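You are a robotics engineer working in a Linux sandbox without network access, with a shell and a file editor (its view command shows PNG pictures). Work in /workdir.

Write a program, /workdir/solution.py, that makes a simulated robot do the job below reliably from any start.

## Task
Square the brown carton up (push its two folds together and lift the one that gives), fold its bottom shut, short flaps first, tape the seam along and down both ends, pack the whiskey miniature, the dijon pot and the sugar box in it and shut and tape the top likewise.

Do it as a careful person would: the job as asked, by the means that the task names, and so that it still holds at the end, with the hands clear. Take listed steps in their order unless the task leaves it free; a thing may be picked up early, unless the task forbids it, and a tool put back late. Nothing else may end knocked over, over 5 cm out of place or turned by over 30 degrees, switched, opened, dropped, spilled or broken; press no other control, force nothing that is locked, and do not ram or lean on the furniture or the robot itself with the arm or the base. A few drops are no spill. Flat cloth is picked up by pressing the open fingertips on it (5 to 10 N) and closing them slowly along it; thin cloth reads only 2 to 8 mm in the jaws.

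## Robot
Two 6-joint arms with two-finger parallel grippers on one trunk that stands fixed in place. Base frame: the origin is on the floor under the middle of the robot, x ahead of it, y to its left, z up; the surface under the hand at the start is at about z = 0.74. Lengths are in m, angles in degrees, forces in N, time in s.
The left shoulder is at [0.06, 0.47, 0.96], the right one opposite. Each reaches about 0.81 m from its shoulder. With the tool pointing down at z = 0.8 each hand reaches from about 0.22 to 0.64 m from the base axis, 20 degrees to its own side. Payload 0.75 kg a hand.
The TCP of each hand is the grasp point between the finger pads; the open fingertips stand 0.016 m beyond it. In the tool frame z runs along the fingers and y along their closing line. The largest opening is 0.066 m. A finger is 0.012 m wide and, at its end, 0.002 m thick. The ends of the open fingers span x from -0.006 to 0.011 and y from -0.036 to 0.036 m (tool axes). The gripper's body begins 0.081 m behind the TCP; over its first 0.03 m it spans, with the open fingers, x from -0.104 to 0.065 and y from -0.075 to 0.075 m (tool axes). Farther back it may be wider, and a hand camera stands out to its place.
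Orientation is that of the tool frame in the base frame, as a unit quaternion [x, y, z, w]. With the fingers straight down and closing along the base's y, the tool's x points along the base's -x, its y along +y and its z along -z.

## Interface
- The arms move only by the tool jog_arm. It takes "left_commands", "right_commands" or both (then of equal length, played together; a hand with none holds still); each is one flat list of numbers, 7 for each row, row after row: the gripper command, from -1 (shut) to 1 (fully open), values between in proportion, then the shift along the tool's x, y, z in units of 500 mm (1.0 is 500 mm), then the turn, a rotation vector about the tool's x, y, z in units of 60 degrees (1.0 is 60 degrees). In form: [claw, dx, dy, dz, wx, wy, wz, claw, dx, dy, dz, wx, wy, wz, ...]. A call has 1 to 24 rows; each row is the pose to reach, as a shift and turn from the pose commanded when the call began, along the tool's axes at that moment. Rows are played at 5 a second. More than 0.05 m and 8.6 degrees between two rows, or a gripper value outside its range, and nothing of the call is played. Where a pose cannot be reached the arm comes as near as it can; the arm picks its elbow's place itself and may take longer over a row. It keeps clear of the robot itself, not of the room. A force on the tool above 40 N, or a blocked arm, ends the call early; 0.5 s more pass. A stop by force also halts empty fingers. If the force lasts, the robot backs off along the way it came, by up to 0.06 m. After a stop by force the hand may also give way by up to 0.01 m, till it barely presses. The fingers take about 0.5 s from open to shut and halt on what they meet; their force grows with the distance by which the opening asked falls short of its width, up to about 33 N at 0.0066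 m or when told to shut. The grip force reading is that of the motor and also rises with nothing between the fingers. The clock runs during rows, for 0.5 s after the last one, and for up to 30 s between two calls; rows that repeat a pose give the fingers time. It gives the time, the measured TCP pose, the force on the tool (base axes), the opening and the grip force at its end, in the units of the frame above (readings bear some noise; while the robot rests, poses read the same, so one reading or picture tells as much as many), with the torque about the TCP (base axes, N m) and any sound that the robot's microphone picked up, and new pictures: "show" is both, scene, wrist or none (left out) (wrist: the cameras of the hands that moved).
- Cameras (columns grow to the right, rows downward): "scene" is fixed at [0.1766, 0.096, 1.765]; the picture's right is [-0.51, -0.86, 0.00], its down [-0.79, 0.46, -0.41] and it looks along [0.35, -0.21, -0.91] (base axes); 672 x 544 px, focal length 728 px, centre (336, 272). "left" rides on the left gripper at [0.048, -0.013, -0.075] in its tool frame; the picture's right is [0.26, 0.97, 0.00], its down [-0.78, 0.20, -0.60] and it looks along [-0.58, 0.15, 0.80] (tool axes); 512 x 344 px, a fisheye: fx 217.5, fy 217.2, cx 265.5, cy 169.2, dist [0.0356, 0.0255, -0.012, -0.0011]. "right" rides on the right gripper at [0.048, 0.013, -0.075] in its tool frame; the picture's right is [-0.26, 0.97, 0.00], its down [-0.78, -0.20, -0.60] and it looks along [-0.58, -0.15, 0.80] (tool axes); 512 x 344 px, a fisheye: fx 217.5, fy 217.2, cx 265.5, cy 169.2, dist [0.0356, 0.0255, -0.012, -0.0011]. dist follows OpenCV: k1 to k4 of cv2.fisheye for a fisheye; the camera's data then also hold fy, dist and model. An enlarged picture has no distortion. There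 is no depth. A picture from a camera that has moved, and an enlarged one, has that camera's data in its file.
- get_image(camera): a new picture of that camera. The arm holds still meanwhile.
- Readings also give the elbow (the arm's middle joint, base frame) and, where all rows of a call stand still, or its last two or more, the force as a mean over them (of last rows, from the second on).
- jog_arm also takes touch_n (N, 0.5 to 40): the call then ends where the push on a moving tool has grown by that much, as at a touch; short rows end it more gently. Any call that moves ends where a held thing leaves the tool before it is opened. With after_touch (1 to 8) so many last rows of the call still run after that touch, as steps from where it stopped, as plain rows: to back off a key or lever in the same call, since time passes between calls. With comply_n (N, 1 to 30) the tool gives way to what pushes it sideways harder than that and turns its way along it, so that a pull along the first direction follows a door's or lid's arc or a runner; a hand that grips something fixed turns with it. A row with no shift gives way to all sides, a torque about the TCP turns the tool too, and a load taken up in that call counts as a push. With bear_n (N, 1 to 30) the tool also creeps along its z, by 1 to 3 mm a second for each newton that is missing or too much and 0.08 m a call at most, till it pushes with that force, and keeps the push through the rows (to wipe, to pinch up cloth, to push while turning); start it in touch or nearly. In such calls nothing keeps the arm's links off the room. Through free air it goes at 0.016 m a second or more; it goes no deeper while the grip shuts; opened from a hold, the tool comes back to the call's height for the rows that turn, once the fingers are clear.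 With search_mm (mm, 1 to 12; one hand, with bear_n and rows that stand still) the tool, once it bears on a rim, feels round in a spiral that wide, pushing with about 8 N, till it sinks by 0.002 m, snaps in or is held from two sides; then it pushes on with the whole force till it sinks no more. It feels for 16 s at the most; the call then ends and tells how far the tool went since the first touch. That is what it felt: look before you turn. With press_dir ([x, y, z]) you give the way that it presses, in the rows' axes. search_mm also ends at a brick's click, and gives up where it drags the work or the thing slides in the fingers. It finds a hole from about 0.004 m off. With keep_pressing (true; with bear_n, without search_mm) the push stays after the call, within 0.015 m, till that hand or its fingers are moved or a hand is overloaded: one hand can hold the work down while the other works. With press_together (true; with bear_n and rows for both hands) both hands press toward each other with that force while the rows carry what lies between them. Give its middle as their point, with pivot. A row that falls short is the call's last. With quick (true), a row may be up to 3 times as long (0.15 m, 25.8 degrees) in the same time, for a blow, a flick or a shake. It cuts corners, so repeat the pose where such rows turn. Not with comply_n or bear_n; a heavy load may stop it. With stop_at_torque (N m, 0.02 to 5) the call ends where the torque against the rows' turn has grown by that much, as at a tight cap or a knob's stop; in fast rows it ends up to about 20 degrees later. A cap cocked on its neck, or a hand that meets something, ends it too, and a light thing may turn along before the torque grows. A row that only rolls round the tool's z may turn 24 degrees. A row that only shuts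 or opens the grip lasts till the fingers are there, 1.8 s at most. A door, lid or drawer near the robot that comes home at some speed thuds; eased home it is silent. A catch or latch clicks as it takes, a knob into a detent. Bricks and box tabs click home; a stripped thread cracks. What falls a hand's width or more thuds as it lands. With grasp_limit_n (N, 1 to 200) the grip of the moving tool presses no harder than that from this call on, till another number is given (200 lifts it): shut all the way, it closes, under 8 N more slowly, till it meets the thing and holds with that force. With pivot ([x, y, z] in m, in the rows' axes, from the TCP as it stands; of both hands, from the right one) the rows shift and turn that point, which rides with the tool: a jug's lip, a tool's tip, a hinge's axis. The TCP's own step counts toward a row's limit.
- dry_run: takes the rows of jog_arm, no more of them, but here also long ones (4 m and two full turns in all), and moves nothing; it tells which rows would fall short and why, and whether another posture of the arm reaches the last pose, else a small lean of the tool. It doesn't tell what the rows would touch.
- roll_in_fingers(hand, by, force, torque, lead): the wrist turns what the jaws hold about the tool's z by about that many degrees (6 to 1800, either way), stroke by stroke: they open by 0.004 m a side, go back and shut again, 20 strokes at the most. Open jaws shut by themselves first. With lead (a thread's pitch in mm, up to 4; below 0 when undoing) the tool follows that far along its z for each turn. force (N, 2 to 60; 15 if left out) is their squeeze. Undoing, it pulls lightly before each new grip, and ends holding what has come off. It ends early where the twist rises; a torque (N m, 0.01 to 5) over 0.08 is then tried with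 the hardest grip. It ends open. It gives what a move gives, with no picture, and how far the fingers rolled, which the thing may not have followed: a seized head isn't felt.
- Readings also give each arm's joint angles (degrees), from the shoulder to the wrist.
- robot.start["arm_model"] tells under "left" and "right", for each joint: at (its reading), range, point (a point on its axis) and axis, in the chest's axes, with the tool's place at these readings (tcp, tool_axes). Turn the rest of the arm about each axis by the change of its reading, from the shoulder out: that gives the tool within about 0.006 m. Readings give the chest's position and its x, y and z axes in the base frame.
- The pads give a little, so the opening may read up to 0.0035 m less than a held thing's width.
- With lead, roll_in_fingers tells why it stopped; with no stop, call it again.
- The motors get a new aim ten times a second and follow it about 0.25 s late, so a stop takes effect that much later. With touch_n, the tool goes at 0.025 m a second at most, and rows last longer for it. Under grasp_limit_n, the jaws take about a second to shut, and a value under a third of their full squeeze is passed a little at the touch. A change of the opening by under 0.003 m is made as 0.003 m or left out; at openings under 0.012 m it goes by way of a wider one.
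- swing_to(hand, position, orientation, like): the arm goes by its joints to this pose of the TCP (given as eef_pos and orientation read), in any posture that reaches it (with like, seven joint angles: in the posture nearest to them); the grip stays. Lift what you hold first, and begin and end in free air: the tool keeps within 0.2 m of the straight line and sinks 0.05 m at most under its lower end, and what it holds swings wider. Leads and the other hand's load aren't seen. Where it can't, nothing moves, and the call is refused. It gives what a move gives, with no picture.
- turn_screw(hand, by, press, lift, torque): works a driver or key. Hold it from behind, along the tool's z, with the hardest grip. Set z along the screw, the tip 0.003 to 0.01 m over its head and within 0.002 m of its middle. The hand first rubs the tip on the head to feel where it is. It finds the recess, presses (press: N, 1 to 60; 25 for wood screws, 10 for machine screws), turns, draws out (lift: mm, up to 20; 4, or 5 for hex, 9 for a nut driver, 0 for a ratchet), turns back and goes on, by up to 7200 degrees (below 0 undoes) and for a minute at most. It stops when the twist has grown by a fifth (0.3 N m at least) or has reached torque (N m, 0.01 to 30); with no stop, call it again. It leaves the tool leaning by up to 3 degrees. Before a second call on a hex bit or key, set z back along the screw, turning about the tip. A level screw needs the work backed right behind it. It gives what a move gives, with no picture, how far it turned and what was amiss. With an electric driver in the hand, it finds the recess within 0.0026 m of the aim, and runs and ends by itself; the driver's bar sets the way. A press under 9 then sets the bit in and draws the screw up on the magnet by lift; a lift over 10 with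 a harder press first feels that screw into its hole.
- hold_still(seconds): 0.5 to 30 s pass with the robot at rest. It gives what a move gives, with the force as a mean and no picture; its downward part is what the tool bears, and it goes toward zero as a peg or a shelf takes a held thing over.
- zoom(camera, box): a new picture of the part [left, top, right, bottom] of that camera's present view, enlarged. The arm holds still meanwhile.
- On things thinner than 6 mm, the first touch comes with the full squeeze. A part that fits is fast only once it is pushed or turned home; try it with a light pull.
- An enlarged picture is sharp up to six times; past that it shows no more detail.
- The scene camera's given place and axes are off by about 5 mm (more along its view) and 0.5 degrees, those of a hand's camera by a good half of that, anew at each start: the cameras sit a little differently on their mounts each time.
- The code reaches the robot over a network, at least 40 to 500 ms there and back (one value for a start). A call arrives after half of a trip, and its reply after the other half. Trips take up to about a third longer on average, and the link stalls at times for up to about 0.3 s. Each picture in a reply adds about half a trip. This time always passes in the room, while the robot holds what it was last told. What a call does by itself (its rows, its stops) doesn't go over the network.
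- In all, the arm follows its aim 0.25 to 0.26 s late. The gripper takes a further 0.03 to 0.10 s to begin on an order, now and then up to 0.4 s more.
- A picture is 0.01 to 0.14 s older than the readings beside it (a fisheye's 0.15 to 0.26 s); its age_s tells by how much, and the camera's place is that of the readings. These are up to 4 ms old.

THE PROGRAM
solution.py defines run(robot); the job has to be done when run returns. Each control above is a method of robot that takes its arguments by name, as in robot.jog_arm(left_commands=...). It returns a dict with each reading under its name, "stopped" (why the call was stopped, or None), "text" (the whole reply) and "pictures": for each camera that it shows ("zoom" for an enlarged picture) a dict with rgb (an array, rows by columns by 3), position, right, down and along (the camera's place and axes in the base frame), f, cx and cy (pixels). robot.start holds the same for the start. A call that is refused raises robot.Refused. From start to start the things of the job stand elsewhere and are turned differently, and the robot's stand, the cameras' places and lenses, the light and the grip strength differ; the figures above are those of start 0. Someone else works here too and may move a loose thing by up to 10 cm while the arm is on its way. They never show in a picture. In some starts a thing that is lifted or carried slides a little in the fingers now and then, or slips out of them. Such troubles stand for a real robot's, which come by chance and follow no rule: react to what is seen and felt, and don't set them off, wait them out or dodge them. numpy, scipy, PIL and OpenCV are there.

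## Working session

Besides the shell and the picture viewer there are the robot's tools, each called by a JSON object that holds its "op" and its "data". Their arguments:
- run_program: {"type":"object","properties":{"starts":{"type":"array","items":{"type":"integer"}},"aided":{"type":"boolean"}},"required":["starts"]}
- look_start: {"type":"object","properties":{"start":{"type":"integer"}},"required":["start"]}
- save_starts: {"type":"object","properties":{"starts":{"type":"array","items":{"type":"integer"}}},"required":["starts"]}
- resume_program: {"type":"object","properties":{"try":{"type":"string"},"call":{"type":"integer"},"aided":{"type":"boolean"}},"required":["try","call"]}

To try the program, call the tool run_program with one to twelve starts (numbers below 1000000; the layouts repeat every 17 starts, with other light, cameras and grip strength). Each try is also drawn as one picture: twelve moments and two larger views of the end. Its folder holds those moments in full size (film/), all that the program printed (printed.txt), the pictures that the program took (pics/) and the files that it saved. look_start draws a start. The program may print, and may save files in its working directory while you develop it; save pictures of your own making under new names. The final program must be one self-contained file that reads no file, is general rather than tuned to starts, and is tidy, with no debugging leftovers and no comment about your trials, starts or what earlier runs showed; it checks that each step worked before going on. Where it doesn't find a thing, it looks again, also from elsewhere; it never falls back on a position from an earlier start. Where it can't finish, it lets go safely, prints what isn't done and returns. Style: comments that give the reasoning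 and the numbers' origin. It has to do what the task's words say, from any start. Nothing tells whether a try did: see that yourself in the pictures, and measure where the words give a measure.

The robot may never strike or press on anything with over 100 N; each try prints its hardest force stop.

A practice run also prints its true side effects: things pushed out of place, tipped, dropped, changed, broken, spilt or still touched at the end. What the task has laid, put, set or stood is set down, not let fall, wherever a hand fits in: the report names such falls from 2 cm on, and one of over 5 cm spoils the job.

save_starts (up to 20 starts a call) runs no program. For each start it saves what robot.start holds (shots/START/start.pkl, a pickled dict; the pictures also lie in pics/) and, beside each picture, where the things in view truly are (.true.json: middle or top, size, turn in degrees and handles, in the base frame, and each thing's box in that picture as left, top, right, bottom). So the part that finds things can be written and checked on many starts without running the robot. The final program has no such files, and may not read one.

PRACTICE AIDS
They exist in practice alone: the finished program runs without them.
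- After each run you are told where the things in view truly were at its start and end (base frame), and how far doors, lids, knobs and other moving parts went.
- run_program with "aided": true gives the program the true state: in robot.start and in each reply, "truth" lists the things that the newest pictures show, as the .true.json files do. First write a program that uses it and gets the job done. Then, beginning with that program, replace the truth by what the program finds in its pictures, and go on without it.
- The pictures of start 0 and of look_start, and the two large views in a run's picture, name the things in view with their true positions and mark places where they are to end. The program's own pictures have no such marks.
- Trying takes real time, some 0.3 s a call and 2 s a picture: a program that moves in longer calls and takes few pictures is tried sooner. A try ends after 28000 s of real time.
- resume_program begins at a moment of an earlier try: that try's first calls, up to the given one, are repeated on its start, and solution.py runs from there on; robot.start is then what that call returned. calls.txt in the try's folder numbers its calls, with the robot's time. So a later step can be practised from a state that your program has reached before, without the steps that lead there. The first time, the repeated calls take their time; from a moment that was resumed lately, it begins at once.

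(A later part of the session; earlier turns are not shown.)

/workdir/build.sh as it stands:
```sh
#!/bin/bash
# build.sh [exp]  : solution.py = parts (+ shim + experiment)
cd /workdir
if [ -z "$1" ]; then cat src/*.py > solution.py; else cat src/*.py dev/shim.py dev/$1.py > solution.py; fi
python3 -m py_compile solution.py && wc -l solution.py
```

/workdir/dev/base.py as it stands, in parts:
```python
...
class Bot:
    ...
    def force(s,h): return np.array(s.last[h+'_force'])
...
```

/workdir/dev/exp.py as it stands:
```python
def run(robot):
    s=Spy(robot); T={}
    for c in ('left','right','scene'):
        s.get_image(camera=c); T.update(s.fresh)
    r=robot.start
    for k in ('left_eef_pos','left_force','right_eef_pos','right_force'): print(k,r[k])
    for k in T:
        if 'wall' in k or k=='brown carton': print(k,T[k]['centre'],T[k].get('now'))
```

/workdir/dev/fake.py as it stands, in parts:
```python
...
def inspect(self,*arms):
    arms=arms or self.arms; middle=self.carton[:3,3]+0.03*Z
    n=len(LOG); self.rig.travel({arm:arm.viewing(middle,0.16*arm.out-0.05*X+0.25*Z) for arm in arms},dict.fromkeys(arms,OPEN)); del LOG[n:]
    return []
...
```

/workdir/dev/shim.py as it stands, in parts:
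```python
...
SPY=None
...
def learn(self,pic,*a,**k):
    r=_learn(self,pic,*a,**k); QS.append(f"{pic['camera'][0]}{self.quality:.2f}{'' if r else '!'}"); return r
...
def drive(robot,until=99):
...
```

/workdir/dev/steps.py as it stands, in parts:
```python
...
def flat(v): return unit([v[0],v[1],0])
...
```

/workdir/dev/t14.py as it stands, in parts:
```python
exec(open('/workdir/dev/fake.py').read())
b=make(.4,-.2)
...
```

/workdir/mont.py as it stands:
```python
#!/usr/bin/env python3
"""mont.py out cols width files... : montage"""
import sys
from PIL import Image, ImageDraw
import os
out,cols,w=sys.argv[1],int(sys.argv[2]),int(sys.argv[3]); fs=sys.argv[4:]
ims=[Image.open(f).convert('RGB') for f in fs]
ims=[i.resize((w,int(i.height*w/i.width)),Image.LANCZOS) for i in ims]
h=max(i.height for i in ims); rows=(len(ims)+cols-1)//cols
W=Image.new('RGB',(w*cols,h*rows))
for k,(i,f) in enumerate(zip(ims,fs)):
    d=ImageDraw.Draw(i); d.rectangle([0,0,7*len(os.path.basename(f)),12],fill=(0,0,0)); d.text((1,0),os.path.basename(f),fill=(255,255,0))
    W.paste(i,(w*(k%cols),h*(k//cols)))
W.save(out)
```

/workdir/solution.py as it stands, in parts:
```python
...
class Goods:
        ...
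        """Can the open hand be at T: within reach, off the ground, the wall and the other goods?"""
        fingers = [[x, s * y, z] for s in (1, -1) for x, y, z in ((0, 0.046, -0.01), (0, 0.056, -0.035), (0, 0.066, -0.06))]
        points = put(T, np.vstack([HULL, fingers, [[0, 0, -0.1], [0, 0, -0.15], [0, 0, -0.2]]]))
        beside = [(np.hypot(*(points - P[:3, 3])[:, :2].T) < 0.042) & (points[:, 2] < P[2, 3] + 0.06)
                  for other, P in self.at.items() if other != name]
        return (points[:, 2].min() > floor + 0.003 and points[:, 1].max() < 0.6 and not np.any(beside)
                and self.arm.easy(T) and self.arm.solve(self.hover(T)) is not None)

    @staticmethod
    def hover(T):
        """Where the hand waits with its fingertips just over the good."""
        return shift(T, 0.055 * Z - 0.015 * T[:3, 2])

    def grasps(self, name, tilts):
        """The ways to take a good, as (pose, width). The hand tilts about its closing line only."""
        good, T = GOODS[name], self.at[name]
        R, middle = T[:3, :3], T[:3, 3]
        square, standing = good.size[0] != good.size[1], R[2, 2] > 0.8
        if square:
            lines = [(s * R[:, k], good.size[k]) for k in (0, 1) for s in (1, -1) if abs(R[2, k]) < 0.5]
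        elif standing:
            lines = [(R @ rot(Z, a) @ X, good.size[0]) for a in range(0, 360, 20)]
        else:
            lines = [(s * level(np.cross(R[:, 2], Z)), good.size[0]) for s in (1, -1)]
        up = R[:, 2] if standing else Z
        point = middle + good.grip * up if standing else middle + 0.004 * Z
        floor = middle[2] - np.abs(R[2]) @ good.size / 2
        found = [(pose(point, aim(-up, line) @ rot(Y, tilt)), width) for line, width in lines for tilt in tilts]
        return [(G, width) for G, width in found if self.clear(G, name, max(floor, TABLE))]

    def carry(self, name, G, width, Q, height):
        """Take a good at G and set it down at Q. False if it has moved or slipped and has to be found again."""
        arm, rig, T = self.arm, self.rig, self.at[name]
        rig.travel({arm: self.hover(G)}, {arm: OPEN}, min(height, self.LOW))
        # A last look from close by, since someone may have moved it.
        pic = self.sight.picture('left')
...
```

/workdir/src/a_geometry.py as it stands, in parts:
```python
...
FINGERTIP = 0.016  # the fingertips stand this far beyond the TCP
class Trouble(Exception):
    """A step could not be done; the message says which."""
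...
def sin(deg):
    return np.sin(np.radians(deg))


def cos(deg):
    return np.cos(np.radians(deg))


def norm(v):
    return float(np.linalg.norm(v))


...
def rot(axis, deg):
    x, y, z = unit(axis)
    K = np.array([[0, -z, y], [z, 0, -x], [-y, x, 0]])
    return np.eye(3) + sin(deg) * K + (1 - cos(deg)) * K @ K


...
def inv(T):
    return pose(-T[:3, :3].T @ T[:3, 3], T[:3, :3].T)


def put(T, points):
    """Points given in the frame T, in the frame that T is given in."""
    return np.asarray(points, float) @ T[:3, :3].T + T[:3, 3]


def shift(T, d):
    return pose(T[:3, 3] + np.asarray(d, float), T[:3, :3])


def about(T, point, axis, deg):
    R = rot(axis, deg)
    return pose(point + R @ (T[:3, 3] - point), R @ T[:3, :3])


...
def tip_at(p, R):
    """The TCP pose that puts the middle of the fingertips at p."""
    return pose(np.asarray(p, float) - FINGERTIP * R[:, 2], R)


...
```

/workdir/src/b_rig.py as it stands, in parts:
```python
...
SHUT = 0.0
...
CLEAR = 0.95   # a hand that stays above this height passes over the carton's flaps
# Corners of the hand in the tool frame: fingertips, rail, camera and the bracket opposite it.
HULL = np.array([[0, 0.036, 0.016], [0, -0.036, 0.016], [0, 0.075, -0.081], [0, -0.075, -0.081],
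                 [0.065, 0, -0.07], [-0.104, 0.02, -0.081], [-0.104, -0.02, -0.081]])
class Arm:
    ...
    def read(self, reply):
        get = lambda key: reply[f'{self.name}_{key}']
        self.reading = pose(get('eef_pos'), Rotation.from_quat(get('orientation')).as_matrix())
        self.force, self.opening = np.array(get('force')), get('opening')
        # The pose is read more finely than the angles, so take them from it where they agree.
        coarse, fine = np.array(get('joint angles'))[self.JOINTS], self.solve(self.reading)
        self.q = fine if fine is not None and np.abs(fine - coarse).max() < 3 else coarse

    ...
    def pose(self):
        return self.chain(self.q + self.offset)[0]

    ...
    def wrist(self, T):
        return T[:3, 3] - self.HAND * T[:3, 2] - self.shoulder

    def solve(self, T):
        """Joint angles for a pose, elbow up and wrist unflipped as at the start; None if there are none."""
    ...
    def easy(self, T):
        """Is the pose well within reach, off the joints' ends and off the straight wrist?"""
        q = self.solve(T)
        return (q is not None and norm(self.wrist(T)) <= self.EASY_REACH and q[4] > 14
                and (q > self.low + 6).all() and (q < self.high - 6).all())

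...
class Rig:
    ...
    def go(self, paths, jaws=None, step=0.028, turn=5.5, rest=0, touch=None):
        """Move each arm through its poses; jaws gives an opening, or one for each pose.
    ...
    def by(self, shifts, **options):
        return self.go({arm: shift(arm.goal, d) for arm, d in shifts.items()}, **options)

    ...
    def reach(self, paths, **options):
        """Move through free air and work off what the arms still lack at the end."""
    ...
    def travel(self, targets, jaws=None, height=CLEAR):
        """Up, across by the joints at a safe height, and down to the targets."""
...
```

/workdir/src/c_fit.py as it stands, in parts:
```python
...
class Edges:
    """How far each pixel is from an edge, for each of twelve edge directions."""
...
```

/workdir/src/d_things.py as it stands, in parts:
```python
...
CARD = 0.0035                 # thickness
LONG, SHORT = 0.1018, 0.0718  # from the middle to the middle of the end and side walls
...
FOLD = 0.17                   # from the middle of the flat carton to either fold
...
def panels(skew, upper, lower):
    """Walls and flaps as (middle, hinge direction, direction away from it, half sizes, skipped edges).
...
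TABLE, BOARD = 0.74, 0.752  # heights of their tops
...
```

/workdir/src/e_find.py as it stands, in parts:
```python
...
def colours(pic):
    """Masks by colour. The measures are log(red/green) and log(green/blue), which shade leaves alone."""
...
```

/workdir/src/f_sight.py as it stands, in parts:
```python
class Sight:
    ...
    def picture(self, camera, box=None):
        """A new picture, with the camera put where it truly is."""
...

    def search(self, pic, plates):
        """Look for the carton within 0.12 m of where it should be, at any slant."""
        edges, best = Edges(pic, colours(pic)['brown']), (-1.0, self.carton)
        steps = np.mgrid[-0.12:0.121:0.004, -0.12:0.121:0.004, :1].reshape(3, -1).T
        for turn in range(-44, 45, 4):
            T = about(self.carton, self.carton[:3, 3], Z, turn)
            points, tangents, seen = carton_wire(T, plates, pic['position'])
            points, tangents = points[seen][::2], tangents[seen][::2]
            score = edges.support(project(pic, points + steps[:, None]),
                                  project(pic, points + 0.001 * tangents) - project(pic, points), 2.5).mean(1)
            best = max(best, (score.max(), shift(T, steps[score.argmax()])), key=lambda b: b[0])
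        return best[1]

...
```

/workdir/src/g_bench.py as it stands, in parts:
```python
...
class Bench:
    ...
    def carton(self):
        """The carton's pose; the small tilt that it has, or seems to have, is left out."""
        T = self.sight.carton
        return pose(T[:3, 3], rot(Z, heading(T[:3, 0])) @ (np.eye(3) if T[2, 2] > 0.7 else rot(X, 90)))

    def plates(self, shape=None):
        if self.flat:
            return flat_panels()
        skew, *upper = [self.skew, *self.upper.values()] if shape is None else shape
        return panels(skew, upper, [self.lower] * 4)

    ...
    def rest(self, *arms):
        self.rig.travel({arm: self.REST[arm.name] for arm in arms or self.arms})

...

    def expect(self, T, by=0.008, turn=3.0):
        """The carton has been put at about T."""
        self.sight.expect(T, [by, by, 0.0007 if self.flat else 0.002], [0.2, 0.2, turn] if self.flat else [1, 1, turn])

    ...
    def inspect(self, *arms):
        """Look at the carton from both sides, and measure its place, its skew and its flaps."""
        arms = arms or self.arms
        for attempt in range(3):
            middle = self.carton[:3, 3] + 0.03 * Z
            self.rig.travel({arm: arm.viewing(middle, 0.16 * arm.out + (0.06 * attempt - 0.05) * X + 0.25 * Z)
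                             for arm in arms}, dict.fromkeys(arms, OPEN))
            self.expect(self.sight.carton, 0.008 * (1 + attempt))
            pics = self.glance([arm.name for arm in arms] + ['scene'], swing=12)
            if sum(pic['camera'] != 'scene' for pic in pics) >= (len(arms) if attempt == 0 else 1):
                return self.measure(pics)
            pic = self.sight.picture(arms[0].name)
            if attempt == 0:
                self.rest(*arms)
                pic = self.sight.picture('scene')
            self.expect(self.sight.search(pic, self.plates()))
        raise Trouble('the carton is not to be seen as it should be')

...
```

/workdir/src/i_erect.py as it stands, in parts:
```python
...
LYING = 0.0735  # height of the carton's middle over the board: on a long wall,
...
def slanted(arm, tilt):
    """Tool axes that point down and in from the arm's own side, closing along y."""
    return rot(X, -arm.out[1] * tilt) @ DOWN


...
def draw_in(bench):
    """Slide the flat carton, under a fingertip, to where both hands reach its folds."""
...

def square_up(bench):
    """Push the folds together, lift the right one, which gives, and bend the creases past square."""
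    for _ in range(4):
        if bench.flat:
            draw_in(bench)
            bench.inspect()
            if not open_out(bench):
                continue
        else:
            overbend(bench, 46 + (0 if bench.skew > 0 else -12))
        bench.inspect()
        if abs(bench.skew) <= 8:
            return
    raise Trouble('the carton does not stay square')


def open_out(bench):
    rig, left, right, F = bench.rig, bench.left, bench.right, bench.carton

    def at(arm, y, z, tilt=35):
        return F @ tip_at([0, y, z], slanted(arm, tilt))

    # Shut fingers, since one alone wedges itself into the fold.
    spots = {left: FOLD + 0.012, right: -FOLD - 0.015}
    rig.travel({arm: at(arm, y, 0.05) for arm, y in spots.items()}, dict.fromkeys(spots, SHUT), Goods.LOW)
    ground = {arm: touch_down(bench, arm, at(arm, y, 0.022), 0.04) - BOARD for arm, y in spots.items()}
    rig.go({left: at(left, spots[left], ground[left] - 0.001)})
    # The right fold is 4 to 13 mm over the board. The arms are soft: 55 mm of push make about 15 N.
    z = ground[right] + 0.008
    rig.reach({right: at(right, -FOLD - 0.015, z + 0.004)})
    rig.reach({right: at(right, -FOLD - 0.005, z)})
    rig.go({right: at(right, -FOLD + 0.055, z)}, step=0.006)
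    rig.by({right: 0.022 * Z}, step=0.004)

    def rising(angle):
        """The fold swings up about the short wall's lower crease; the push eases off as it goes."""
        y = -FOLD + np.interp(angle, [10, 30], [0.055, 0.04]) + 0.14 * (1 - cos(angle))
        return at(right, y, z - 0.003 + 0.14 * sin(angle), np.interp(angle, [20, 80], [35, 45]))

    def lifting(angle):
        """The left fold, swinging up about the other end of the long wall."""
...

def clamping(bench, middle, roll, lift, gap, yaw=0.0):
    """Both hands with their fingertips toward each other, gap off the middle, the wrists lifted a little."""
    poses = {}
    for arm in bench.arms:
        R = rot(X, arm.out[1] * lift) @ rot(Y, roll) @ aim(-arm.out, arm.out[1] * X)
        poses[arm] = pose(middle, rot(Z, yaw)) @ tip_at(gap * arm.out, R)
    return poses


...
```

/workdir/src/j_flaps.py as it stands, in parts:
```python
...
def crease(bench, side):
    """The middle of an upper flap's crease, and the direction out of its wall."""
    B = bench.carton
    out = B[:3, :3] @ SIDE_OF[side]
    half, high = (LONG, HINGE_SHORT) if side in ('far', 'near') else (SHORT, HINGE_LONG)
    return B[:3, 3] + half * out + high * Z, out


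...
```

{"op": "resume_program", "data": {"try": "064_start22", "call": 221, "aided": true}}

```text
start 22: the program ran to its end; ended at 355 s after 3 calls; force stops 0; side effects: none; picture: runs/066_start22/film.png
truly, at the start (base frame, m): whiskey miniature middle [0.428, 0.197, 0.792], turned 85.0 degrees; brown carton inside top [0.428, -0.029, 0.825], turned -90.0 degrees; dijon pot middle [0.527, 0.251, 0.785], turned -83.0 degrees; sugar box middle [0.621, 0.118, 0.791], turned 100.0 degrees; brown carton back bottom flap middle [0.385, -0.169, 0.763], turned to 0.0 degrees (shut 90.0, open 0.0); brown carton front bottom flap middle [0.386, -0.029, 0.754], turned to 0.0 degrees (shut 90.0, open 0.0); brown carton left bottom flap middle [0.39, 0.001, 0.76], turned to 0.0 degrees (shut 90.0, open 0.0); brown carton back wall middle [0.472, -0.169, 0.763], turned to 178.0 degrees (shut 90.0, open 0.0); brown carton left wall middle [0.472, 0.001, 0.76], turned to 2.0 degrees (shut 90.0, open 0.0); grey packing board middle [0.497, -0.099, 0.746], turned -90.0 degrees; brown carton back top flap middle [0.558, -0.17, 0.763], turned to 0.0 degrees (shut 90.0, open 0.0); brown carton front top flap middle [0.559, -0.03, 0.754], turned to 0.0 degrees (shut 90.0, open 0.0); brown carton left top flap middle [0.555, 0.0, 0.76], turned to 0.0 degrees (shut 90.0, open 0.0); red tape gun middle [0.494, -0.414, 0.781], turned 0.0 degrees
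truly, at the end (base frame, m): brown carton middle [0.428, -0.037, 0.754], turned -92.0 degrees; whiskey miniature middle [0.311, 0.46, 0.78], turned 85.0 degrees; brown carton inside top [0.383, -0.036, 0.825], turned -92.0 degrees; dijon pot middle [0.429, 0.461, 0.773], turned -83.0 degrees; sugar box middle [0.544, 0.461, 0.779], turned 122.0 degrees; brown carton back wall middle [0.424, -0.177, 0.763], turned to 178.0 degrees (shut 90.0, open 0.0); brown carton left wall middle [0.429, -0.007, 0.76], turned to 2.0 degrees (shut 90.0, open 0.0); brown carton back top flap middle [0.51, -0.179, 0.763], turned to 0.0 degrees (shut 90.0, open 0.0); brown carton back bottom flap middle [0.338, -0.174, 0.763], turned to 0.0 degrees (shut 90.0, open 0.0); brown carton left top flap middle [0.511, -0.009, 0.76], turned to 0.0 degrees (shut 90.0, open 0.0); brown carton left bottom flap middle [0.346, -0.005, 0.76], turned to 0.0 degrees (shut 90.0, open 0.0); brown carton front top flap middle [0.514, -0.039, 0.754], turned to 0.0 degrees (shut 90.0, open 0.0); brown carton front bottom flap middle [0.341, -0.035, 0.754], turned to 0.1 degrees (shut 90.0, open 0.0); grey packing board middle [0.497, -0.099, 0.746], turned -90.0 degrees; red tape gun middle [0.494, -0.414, 0.781], turned 0.0 degrees; carton leaflet middle [0.804, -0.111, 0.873], turned -88.0 degrees
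truly, parts that move: brown carton back bottom flap turns from 90 (shut) to 0 (open) degrees: 0 at the start, 0 to 0 on the way, 0 at the end; brown carton front bottom flap turns from 90 (shut) to 0 (open) degrees: 0 at the start, 0 to 0.1 on the way, 0.1 at the end; brown carton left bottom flap turns from 90 (shut) to 0 (open) degrees: 0 at the start, 0 to 0 on the way, 0 at the end; brown carton back wall turns from 90 (shut) to 0 (open) degrees: 178 at the start, 178 to 178 on the way, 178 at the end; brown carton left wall turns from 90 (shut) to 0 (open) degrees: 2 at the start, 2 to 2 on the way, 2 at the end; brown carton back top flap turns from 90 (shut) to 0 (open) degrees: 0 at the start, 0 to 0 on the way, 0 at the end; brown carton front top flap turns from 90 (shut) to 0 (open) degrees: 0 at the start, 0 to 0 on the way, 0 at the end; brown carton left top flap turns from 90 (shut) to 0 (open) degrees: 0 at the start, 0 to 0 on the way, 0 at the end
left_eef_pos [0.4348, 0.0838, 0.7699]
left_force [5.6, -3.7, -3.2]
right_eef_pos [0.4215, -0.2308, 0.7779]
right_force [-6.8, -4.4, 3.7]
brown carton [0.428, -0.037, 0.754] None
right wall [0.423, -0.207, 0.756] 2.0
back wall [0.424, -0.177, 0.763] 178.0
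left wall [0.429, -0.007, 0.76] 2.0
```

```bash
cd /workdir && cut -c1-250 runs/064_start19/printed.txt; tail -5 runs/064_start19/calls.txt; python3 mont.py v/a.png 2 640 $(ls runs/064_start19/pics/*.png | tail -2); python3 - <<'E'
import json,glob
for s in range(17):
    try: t=json.load(open(glob.glob(f'/workdir/shots/{s}/*scene*.true.json')[0] if glob.glob(f'/workdir/shots/{s}/*scene*.true.json') else glob.glob(f'/workdir/shots/{s}/pics/*scene*.true.json')[0]))
    except Exception as e: print(s,e); continue
    L=t if isinstance(t,list) else t.get('things',t)
    d={x['name']:x for x in L}
    print(s,*[f"{k[:5]} {d[k]['centre'][0]:.2f},{d[k]['centre'][1]:.2f},{d[k].get('tilt',0):.0f}" for k in ('grey packing board','whiskey miniature','dijon pot','sugar box') if k in d])
E
```

```text
DONE 0 finding the carton #70 t=104 real 75
TROUBLE in setting the goods aside # 92 : left hand out of reach, approached as far as the arm can: row 11 (row 11: the arm would meet the robot's body; short by 0.003 m and 0.0 degrees)
   # 93 true [ 0.322 -0.157  0.758] yaw -90.0 err [ 5.  0. -7.] -89.4 backB=0 backW=178 frontB=0 frontT=0 leftB=0 leftT=0 leftW=2
89 130.8 s jog_arm
90 131.6 s jog_arm
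91 132.4 s jog_arm
92 135.2 s jog_arm
93 135.3 s get_image
0 grey  0.50,-0.22,0 whisk 0.47,0.25,91 dijon 0.45,0.06,0 sugar 0.63,0.08,0
1 grey  0.45,-0.17,0 whisk 0.37,0.24,0 dijon 0.39,0.09,0 sugar 0.60,0.14,0
2 grey  0.35,-0.16,0 whisk 0.23,0.20,0 dijon 0.39,0.21,0 sugar 0.51,0.09,0
3 grey  0.46,-0.16,0 whisk 0.37,0.15,0 dijon 0.51,0.08,0 sugar 0.59,0.18,0
4 grey  0.40,-0.12,0 whisk 0.31,0.24,0 dijon 0.39,0.16,0 sugar 0.48,0.26,0
5 grey  0.50,-0.10,0 whisk 0.43,0.20,0 dijon 0.53,0.25,0 sugar 0.62,0.12,0
6 grey  0.35,-0.24,0 whisk 0.27,-0.01,0 dijon 0.40,0.15,0 sugar 0.42,-0.04,0
7 grey  0.40,-0.27,0 whisk 0.41,0.08,0 dijon 0.27,0.08,0 sugar 0.51,0.06,0
8 grey  0.35,-0.27,0 whisk 0.35,-0.01,0 dijon 0.39,0.11,0 sugar 0.50,-0.03,0
9 grey  0.45,-0.23,0 whisk 0.34,0.16,0 dijon 0.48,0.26,91 sugar 0.60,0.10,0
10 grey  0.45,-0.22,0 whisk 0.51,0.19,0 dijon 0.49,0.11,0 sugar 0.62,0.11,0
11 grey  0.35,-0.21,0 whisk 0.27,0.00,0 dijon 0.25,0.14,0 sugar 0.52,0.07,0
12 grey  0.50,-0.21,0 whisk 0.54,0.19,0 dijon 0.49,-0.01,0 sugar 0.57,0.01,0
13 grey  0.50,-0.17,0 whisk 0.37,0.15,0 dijon 0.51,0.10,0 sugar 0.65,0.17,0
14 grey  0.35,-0.31,0 whisk 0.31,-0.01,0 dijon 0.34,0.14,17 sugar 0.49,-0.06,0
15 grey  0.40,-0.18,0 whisk 0.38,0.10,0 dijon 0.41,0.03,0 sugar 0.53,0.01,0
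16 grey  0.35,-0.27,0 whisk 0.32,0.22,91 dijon 0.24,-0.01,0 sugar 0.48,-0.02,0
```

View /workdir/v/a.png

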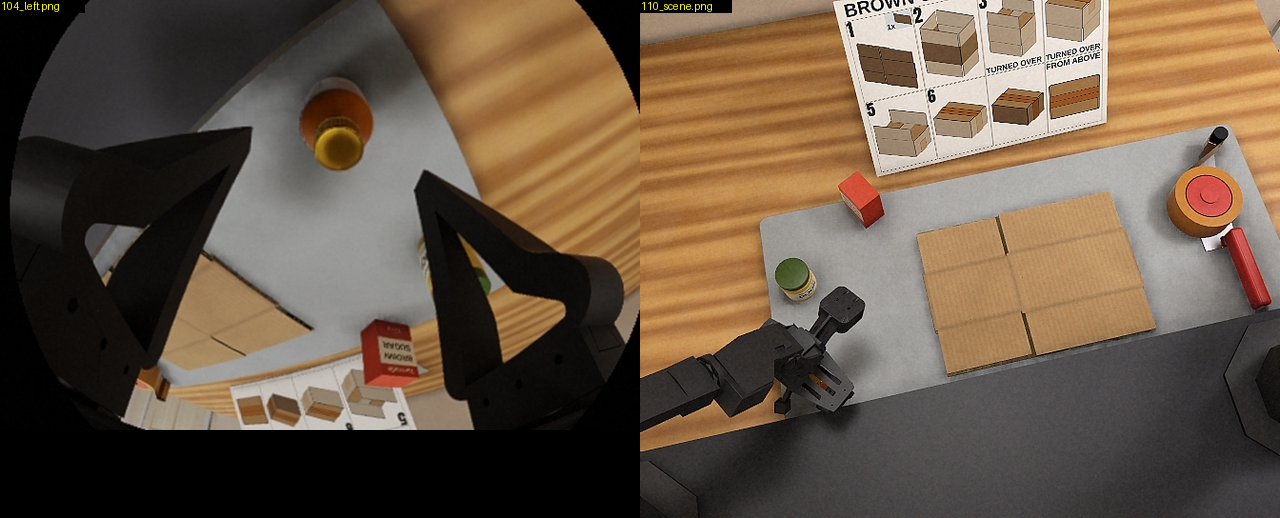

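```bash
cd /workdir && python3 - <<'E'
import re
def sub(f,a,b):
    s=open(f).read(); assert s.count(a)==1,(f,a,s.count(a)); open(f,'w').write(s.replace(a,b))
sub('src/b_rig.py','''        """Is the pose well within reach, off the joints' ends and off the straight wrist?"""
        q = self.solve(T)
        return (q is not None and norm(self.wrist(T)) <= self.EASY_REACH and q[4] > 14
                and (q > self.low + 6).all() and (q < self.high - 6).all())''','''        """Is the pose well within reach, off the joints' ends, the straight wrist and the robot's deck?"""
        q, hull = self.solve(T), put(T, HULL)
        return (q is not None and norm(self.wrist(T)) <= self.EASY_REACH and q[4] > 14
                and (q > self.low + 6).all() and (q < self.high - 6).all()
                and not ((hull[:, 0] < DECK[0] + 0.02) & (hull[:, 2] < DECK[1] + 0.05)).any())''')
sub('src/b_rig.py','''# Corners of the hand''','''DECK = (0.175, 0.833)  # x and z of the front edge of the deck that the arms stand on
# Corners of the hand''')
s=open('src/i_erect.py').read()
a=s.index('def square_up(bench):'); b=s.index('def clamping(')
s=s[:a]+'''def square_up(bench):
    """Push the folds together, lift the right one, which gives, and bend the creases past square."""
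    for _ in range(5):
        if bench.flat:
            draw_in(bench)
            bench.inspect()
        open_out(bench)
        bench.find_lying()
        if not bench.flat:
            bench.inspect()
            if abs(bench.skew) <= 8:
                return
    raise Trouble('the carton does not stay square')


def open_out(bench):
    """The long wall on the board stays there; the left hand stops it, and the right one swings the rest up."""
    rig, left, right = bench.rig, bench.left, bench.right
    F, start = bench.flattened()

    def at(arm, y, z, tilt=35):
        return F @ tip_at([0, y, z], slanted(arm, tilt))

    def rising(angle, push):
        """The right fold, which swings up about the short wall's lower crease."""
        return at(right, -FOLD + push + 0.14 * (1 - cos(angle)), max(0.004, 0.005 + 0.14 * sin(angle) - 0.002),
                  np.interp(angle, [20, 80], [35, 45]))

    def lifting(angle):
        """The left fold, which swings up about the other end of the long wall."""
        return at(left, FOLD + 0.012 - 0.2 * (1 - cos(angle)), 0.2 * sin(angle) - 0.001,
                  np.interp(angle, [0, 20], [35, 45]))

    # Shut fingers, since one alone wedges itself into the fold.
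    ready = {left: lifting(0), right: rising(start, -0.015)}
    rig.travel({arm: shift(T, 0.03 * Z) for arm, T in ready.items()}, dict.fromkeys(ready, SHUT), 0.87 + 0.15 * sin(start))
    rig.reach({arm: shift(T, 0.004 * Z) for arm, T in ready.items()})
    rig.reach({left: shift(ready[left], 0.001 * Z), right: rising(start, -0.008)})
    rig.go({left: ready[left]})
    push = 0.04
    if bench.flat:
        # The creases give at about 17 N. The arms are soft, and softer far out, so the push is felt for.
        slack = left.force[1] - right.force[1]
        for push in np.arange(0.03, 0.071, 0.005):
            rig.go({right: rising(0, push)}, step=0.006)
            if left.force[1] - right.force[1] - slack > 42 or norm(right.force) > 30:
                break
        print('push',push,left.force,right.force,slack); st('pushed',F)
        rig.by({right: 0.022 * Z}, step=0.004)
        st('lifted',F)
    rig.go({right: [rising(angle, push * np.interp(angle, [10, 30], [1, 0.73]))
                    for angle in (20, 35, 50, 65, 80) if angle >= min(start, 80)]}, step=0.008)
    # The creases spring back by 45 degrees, so the carton is folded on by that much the other way.
    angles = (10, 25, 35, 42, 46)
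    rig.go({left: [lifting(a) for a in angles], right: [rising(min(88, 80 + a / 3), 0.04) for a in angles]}, step=0.008)
    rig.go({left: [lifting(a) for a in (40, 30, 20, 10)]}, step=0.008)
    rig.go({left: shift(lifting(2), 0.005 * Y), right: rising(84, 0.03)}, step=0.008)
    rig.by({arm: 0.04 * arm.out + 0.02 * Z for arm in bench.arms}, step=0.008)
    bench.flat, bench.skew = False, 3.0
    bench.expect(F @ pose([0, 0.078, LYING], rot(Z, -90) @ rot(X, 90)))


'''+s[b:]
open('src/i_erect.py','w').write(s)
E
grep -n "def flat_panels" -A12 src/d_things.py | head -5; python3 - <<'E'
exec(open('/workdir/dev/fake.py').read())
T=pose([0,0.078,0.0735],rot(Z,-90)@rot(X,90)); print(T)
for sk in (0,30,-30):
    print(sk,[put(T,p[0]).round(3) for p in panels(sk,[0]*4,[0]*4)[::3]])
E
```

```text
39:def flat_panels():
40-    """The same for the flat carton: x along its creases, y toward the left fold, z up from the board."""
41-    out = []
42-    for y, z, half, hinge in ((0.10, 0.008, 0.07, HINGE_SHORT), (-0.07, 0.011, 0.1, HINGE_LONG),
43-                              (0.07, 0.002, 0.1, HINGE_LONG), (-0.10, 0.004, 0.07, HINGE_SHORT)):
[[ 0.     0.    -1.     0.   ]
 [-1.     0.    -0.     0.078]
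 [ 0.     1.     0.     0.073]
 [ 0.     0.     0.     1.   ]]
0 [array([ 0.   , -0.024,  0.074]), array([-0.   ,  0.18 ,  0.074]), array([0.   , 0.078, 0.145]), array([-0.   ,  0.078,  0.002])]
30 [array([ 0.   , -0.024,  0.074]), array([-0.   ,  0.18 ,  0.074]), array([0.   , 0.042, 0.136]), array([-0.   ,  0.114,  0.011])]
-30 [array([ 0.   , -0.024,  0.074]), array([-0.   ,  0.18 ,  0.074]), array([0.   , 0.114, 0.136]), array([-0.   ,  0.042,  0.011])]
```

```bash
cd /workdir && cat > dev/ed.py <<'E'
def sub(f,a,b):
    f='/workdir/src/'+f if '/' not in f else f
    s=open(f).read(); assert s.count(a)==1,(f,a[:60],s.count(a)); open(f,'w').write(s.replace(a,b))
def between(f,a,b,new):
    f='/workdir/src/'+f if '/' not in f else f
    s=open(f).read(); i=s.index(a); j=s.index(b,i+1) if b else len(s); open(f,'w').write(s[:i]+new+s[j:])
E
python3 - <<'E'
exec(open('/workdir/dev/ed.py').read())
sub('f_sight.py','''    def search(self, pic, plates):
        """Look for the carton within 0.12 m of where it should be, at any slant."""
        edges, best = Edges(pic, colours(pic)['brown']), (-1.0, self.carton)''','''    def search(self, pic, plates, near):
        """Look for the carton within 0.12 m of the pose near, at any slant; gives the match and the pose."""
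        edges, best = Edges(pic, colours(pic)['brown']), (-1.0, near)''')
sub('f_sight.py','T = about(self.carton, self.carton[:3, 3], Z, turn)','T = about(near, near[:3, 3], Z, turn)')
sub('f_sight.py','''key=lambda b: b[0])
        return best[1]''','''key=lambda b: b[0])
        return best''')
sub('g_bench.py','self.expect(self.sight.search(pic, self.plates()))','self.expect(self.sight.search(pic, self.plates(), self.carton)[1])')
sub('g_bench.py','''    def expect(self, T,''','''    @staticmethod
    def lying(skew):
        """The pose of the carton that lies on a long wall, in the frame that it had when flat."""
        return pose([0, 0.07 - SHORT * sin(skew), CARD / 2 + SHORT * cos(skew)], rot(Z, -90) @ rot(X, 90))

    def find_lying(self, F):
        """See how far the carton has come open from lying flat at F: square, part of the way, or not at all."""
        self.rest()
        pic = self.sight.picture('scene')
        self.flat, self.skew = False, 3.0
        self.expect(F @ self.lying(self.skew), 0.012)
        if self.sight.learn(pic, self.plates, [self.skew, 0, 0, 0, 0], [3, 0, 0, 0, 0], least=0.6):
            return
        found = {skew: self.sight.search(pic, self.plates([skew, 0, 0, 0, 0]), F @ self.lying(skew))
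                 for skew in range(3, 90, 12)}
        self.skew = max(found, key=lambda skew: found[skew][0])
        self.flat = self.skew > 80
        self.expect(found[self.skew][1])

    def expect(self, T,''')
sub('i_erect.py','''        open_out(bench)
        bench.find_lying()
''','''        F = bench.carton if bench.flat else bench.carton @ inv(bench.lying(bench.skew))
        F[2, 3] = BOARD
        open_out(bench, F, 0 if bench.flat else 90 - bench.skew)
        bench.find_lying(F)
''')
sub('i_erect.py','''def open_out(bench):
    """The long wall on the board stays there; the left hand stops it, and the right one swings the rest up."""
    rig, left, right = bench.rig, bench.left, bench.right
    F, start = bench.flattened()
''','''def open_out(bench, F, start):
    """Open the carton that lay flat at F, from the angle start on.

    The long wall on the board stays there: the left hand stops it, and the right one swings the rest up.
    """
    rig, left, right = bench.rig, bench.left, bench.right
''')
sub('i_erect.py','''    bench.flat, bench.skew = False, 3.0
    bench.expect(F @ pose([0, 0.078, LYING], rot(Z, -90) @ rot(X, 90)))
''','')
sub('i_erect.py','max(0.004, 0.005 + 0.14 * sin(angle) - 0.002)','0.004 + 0.14 * sin(angle)')
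s=open('/workdir/dev/exp.py').read()
open('/workdir/dev/shim.py','a').write('''
def st(tag,F):
    b=JOB.bench; SPY.get_image(camera='left'); T=dict(SPY.fresh); SPY.get_image(camera='right'); T.update(SPY.fresh)
    tp=lambda a:(put(inv(F)@a.pose,FINGERTIP*Z)*1e3).round().astype(int); w=lambda k:(put(inv(F),T[k]['centre'])*1e3).round().astype(int) if k in T else None
    print(' ',tag,'L',tp(b.left),b.left.force.round().astype(int),'R',tp(b.right),b.right.force.round().astype(int),'lw',w('left wall'),[T[k]['now'] for k in ('left wall',) if k in T])
''')
open('/workdir/dev/exp.py','w').write('def run(robot):\n    drive(robot,7)\n')
E
./build.sh exp
```

```text
1865 solution.py
```

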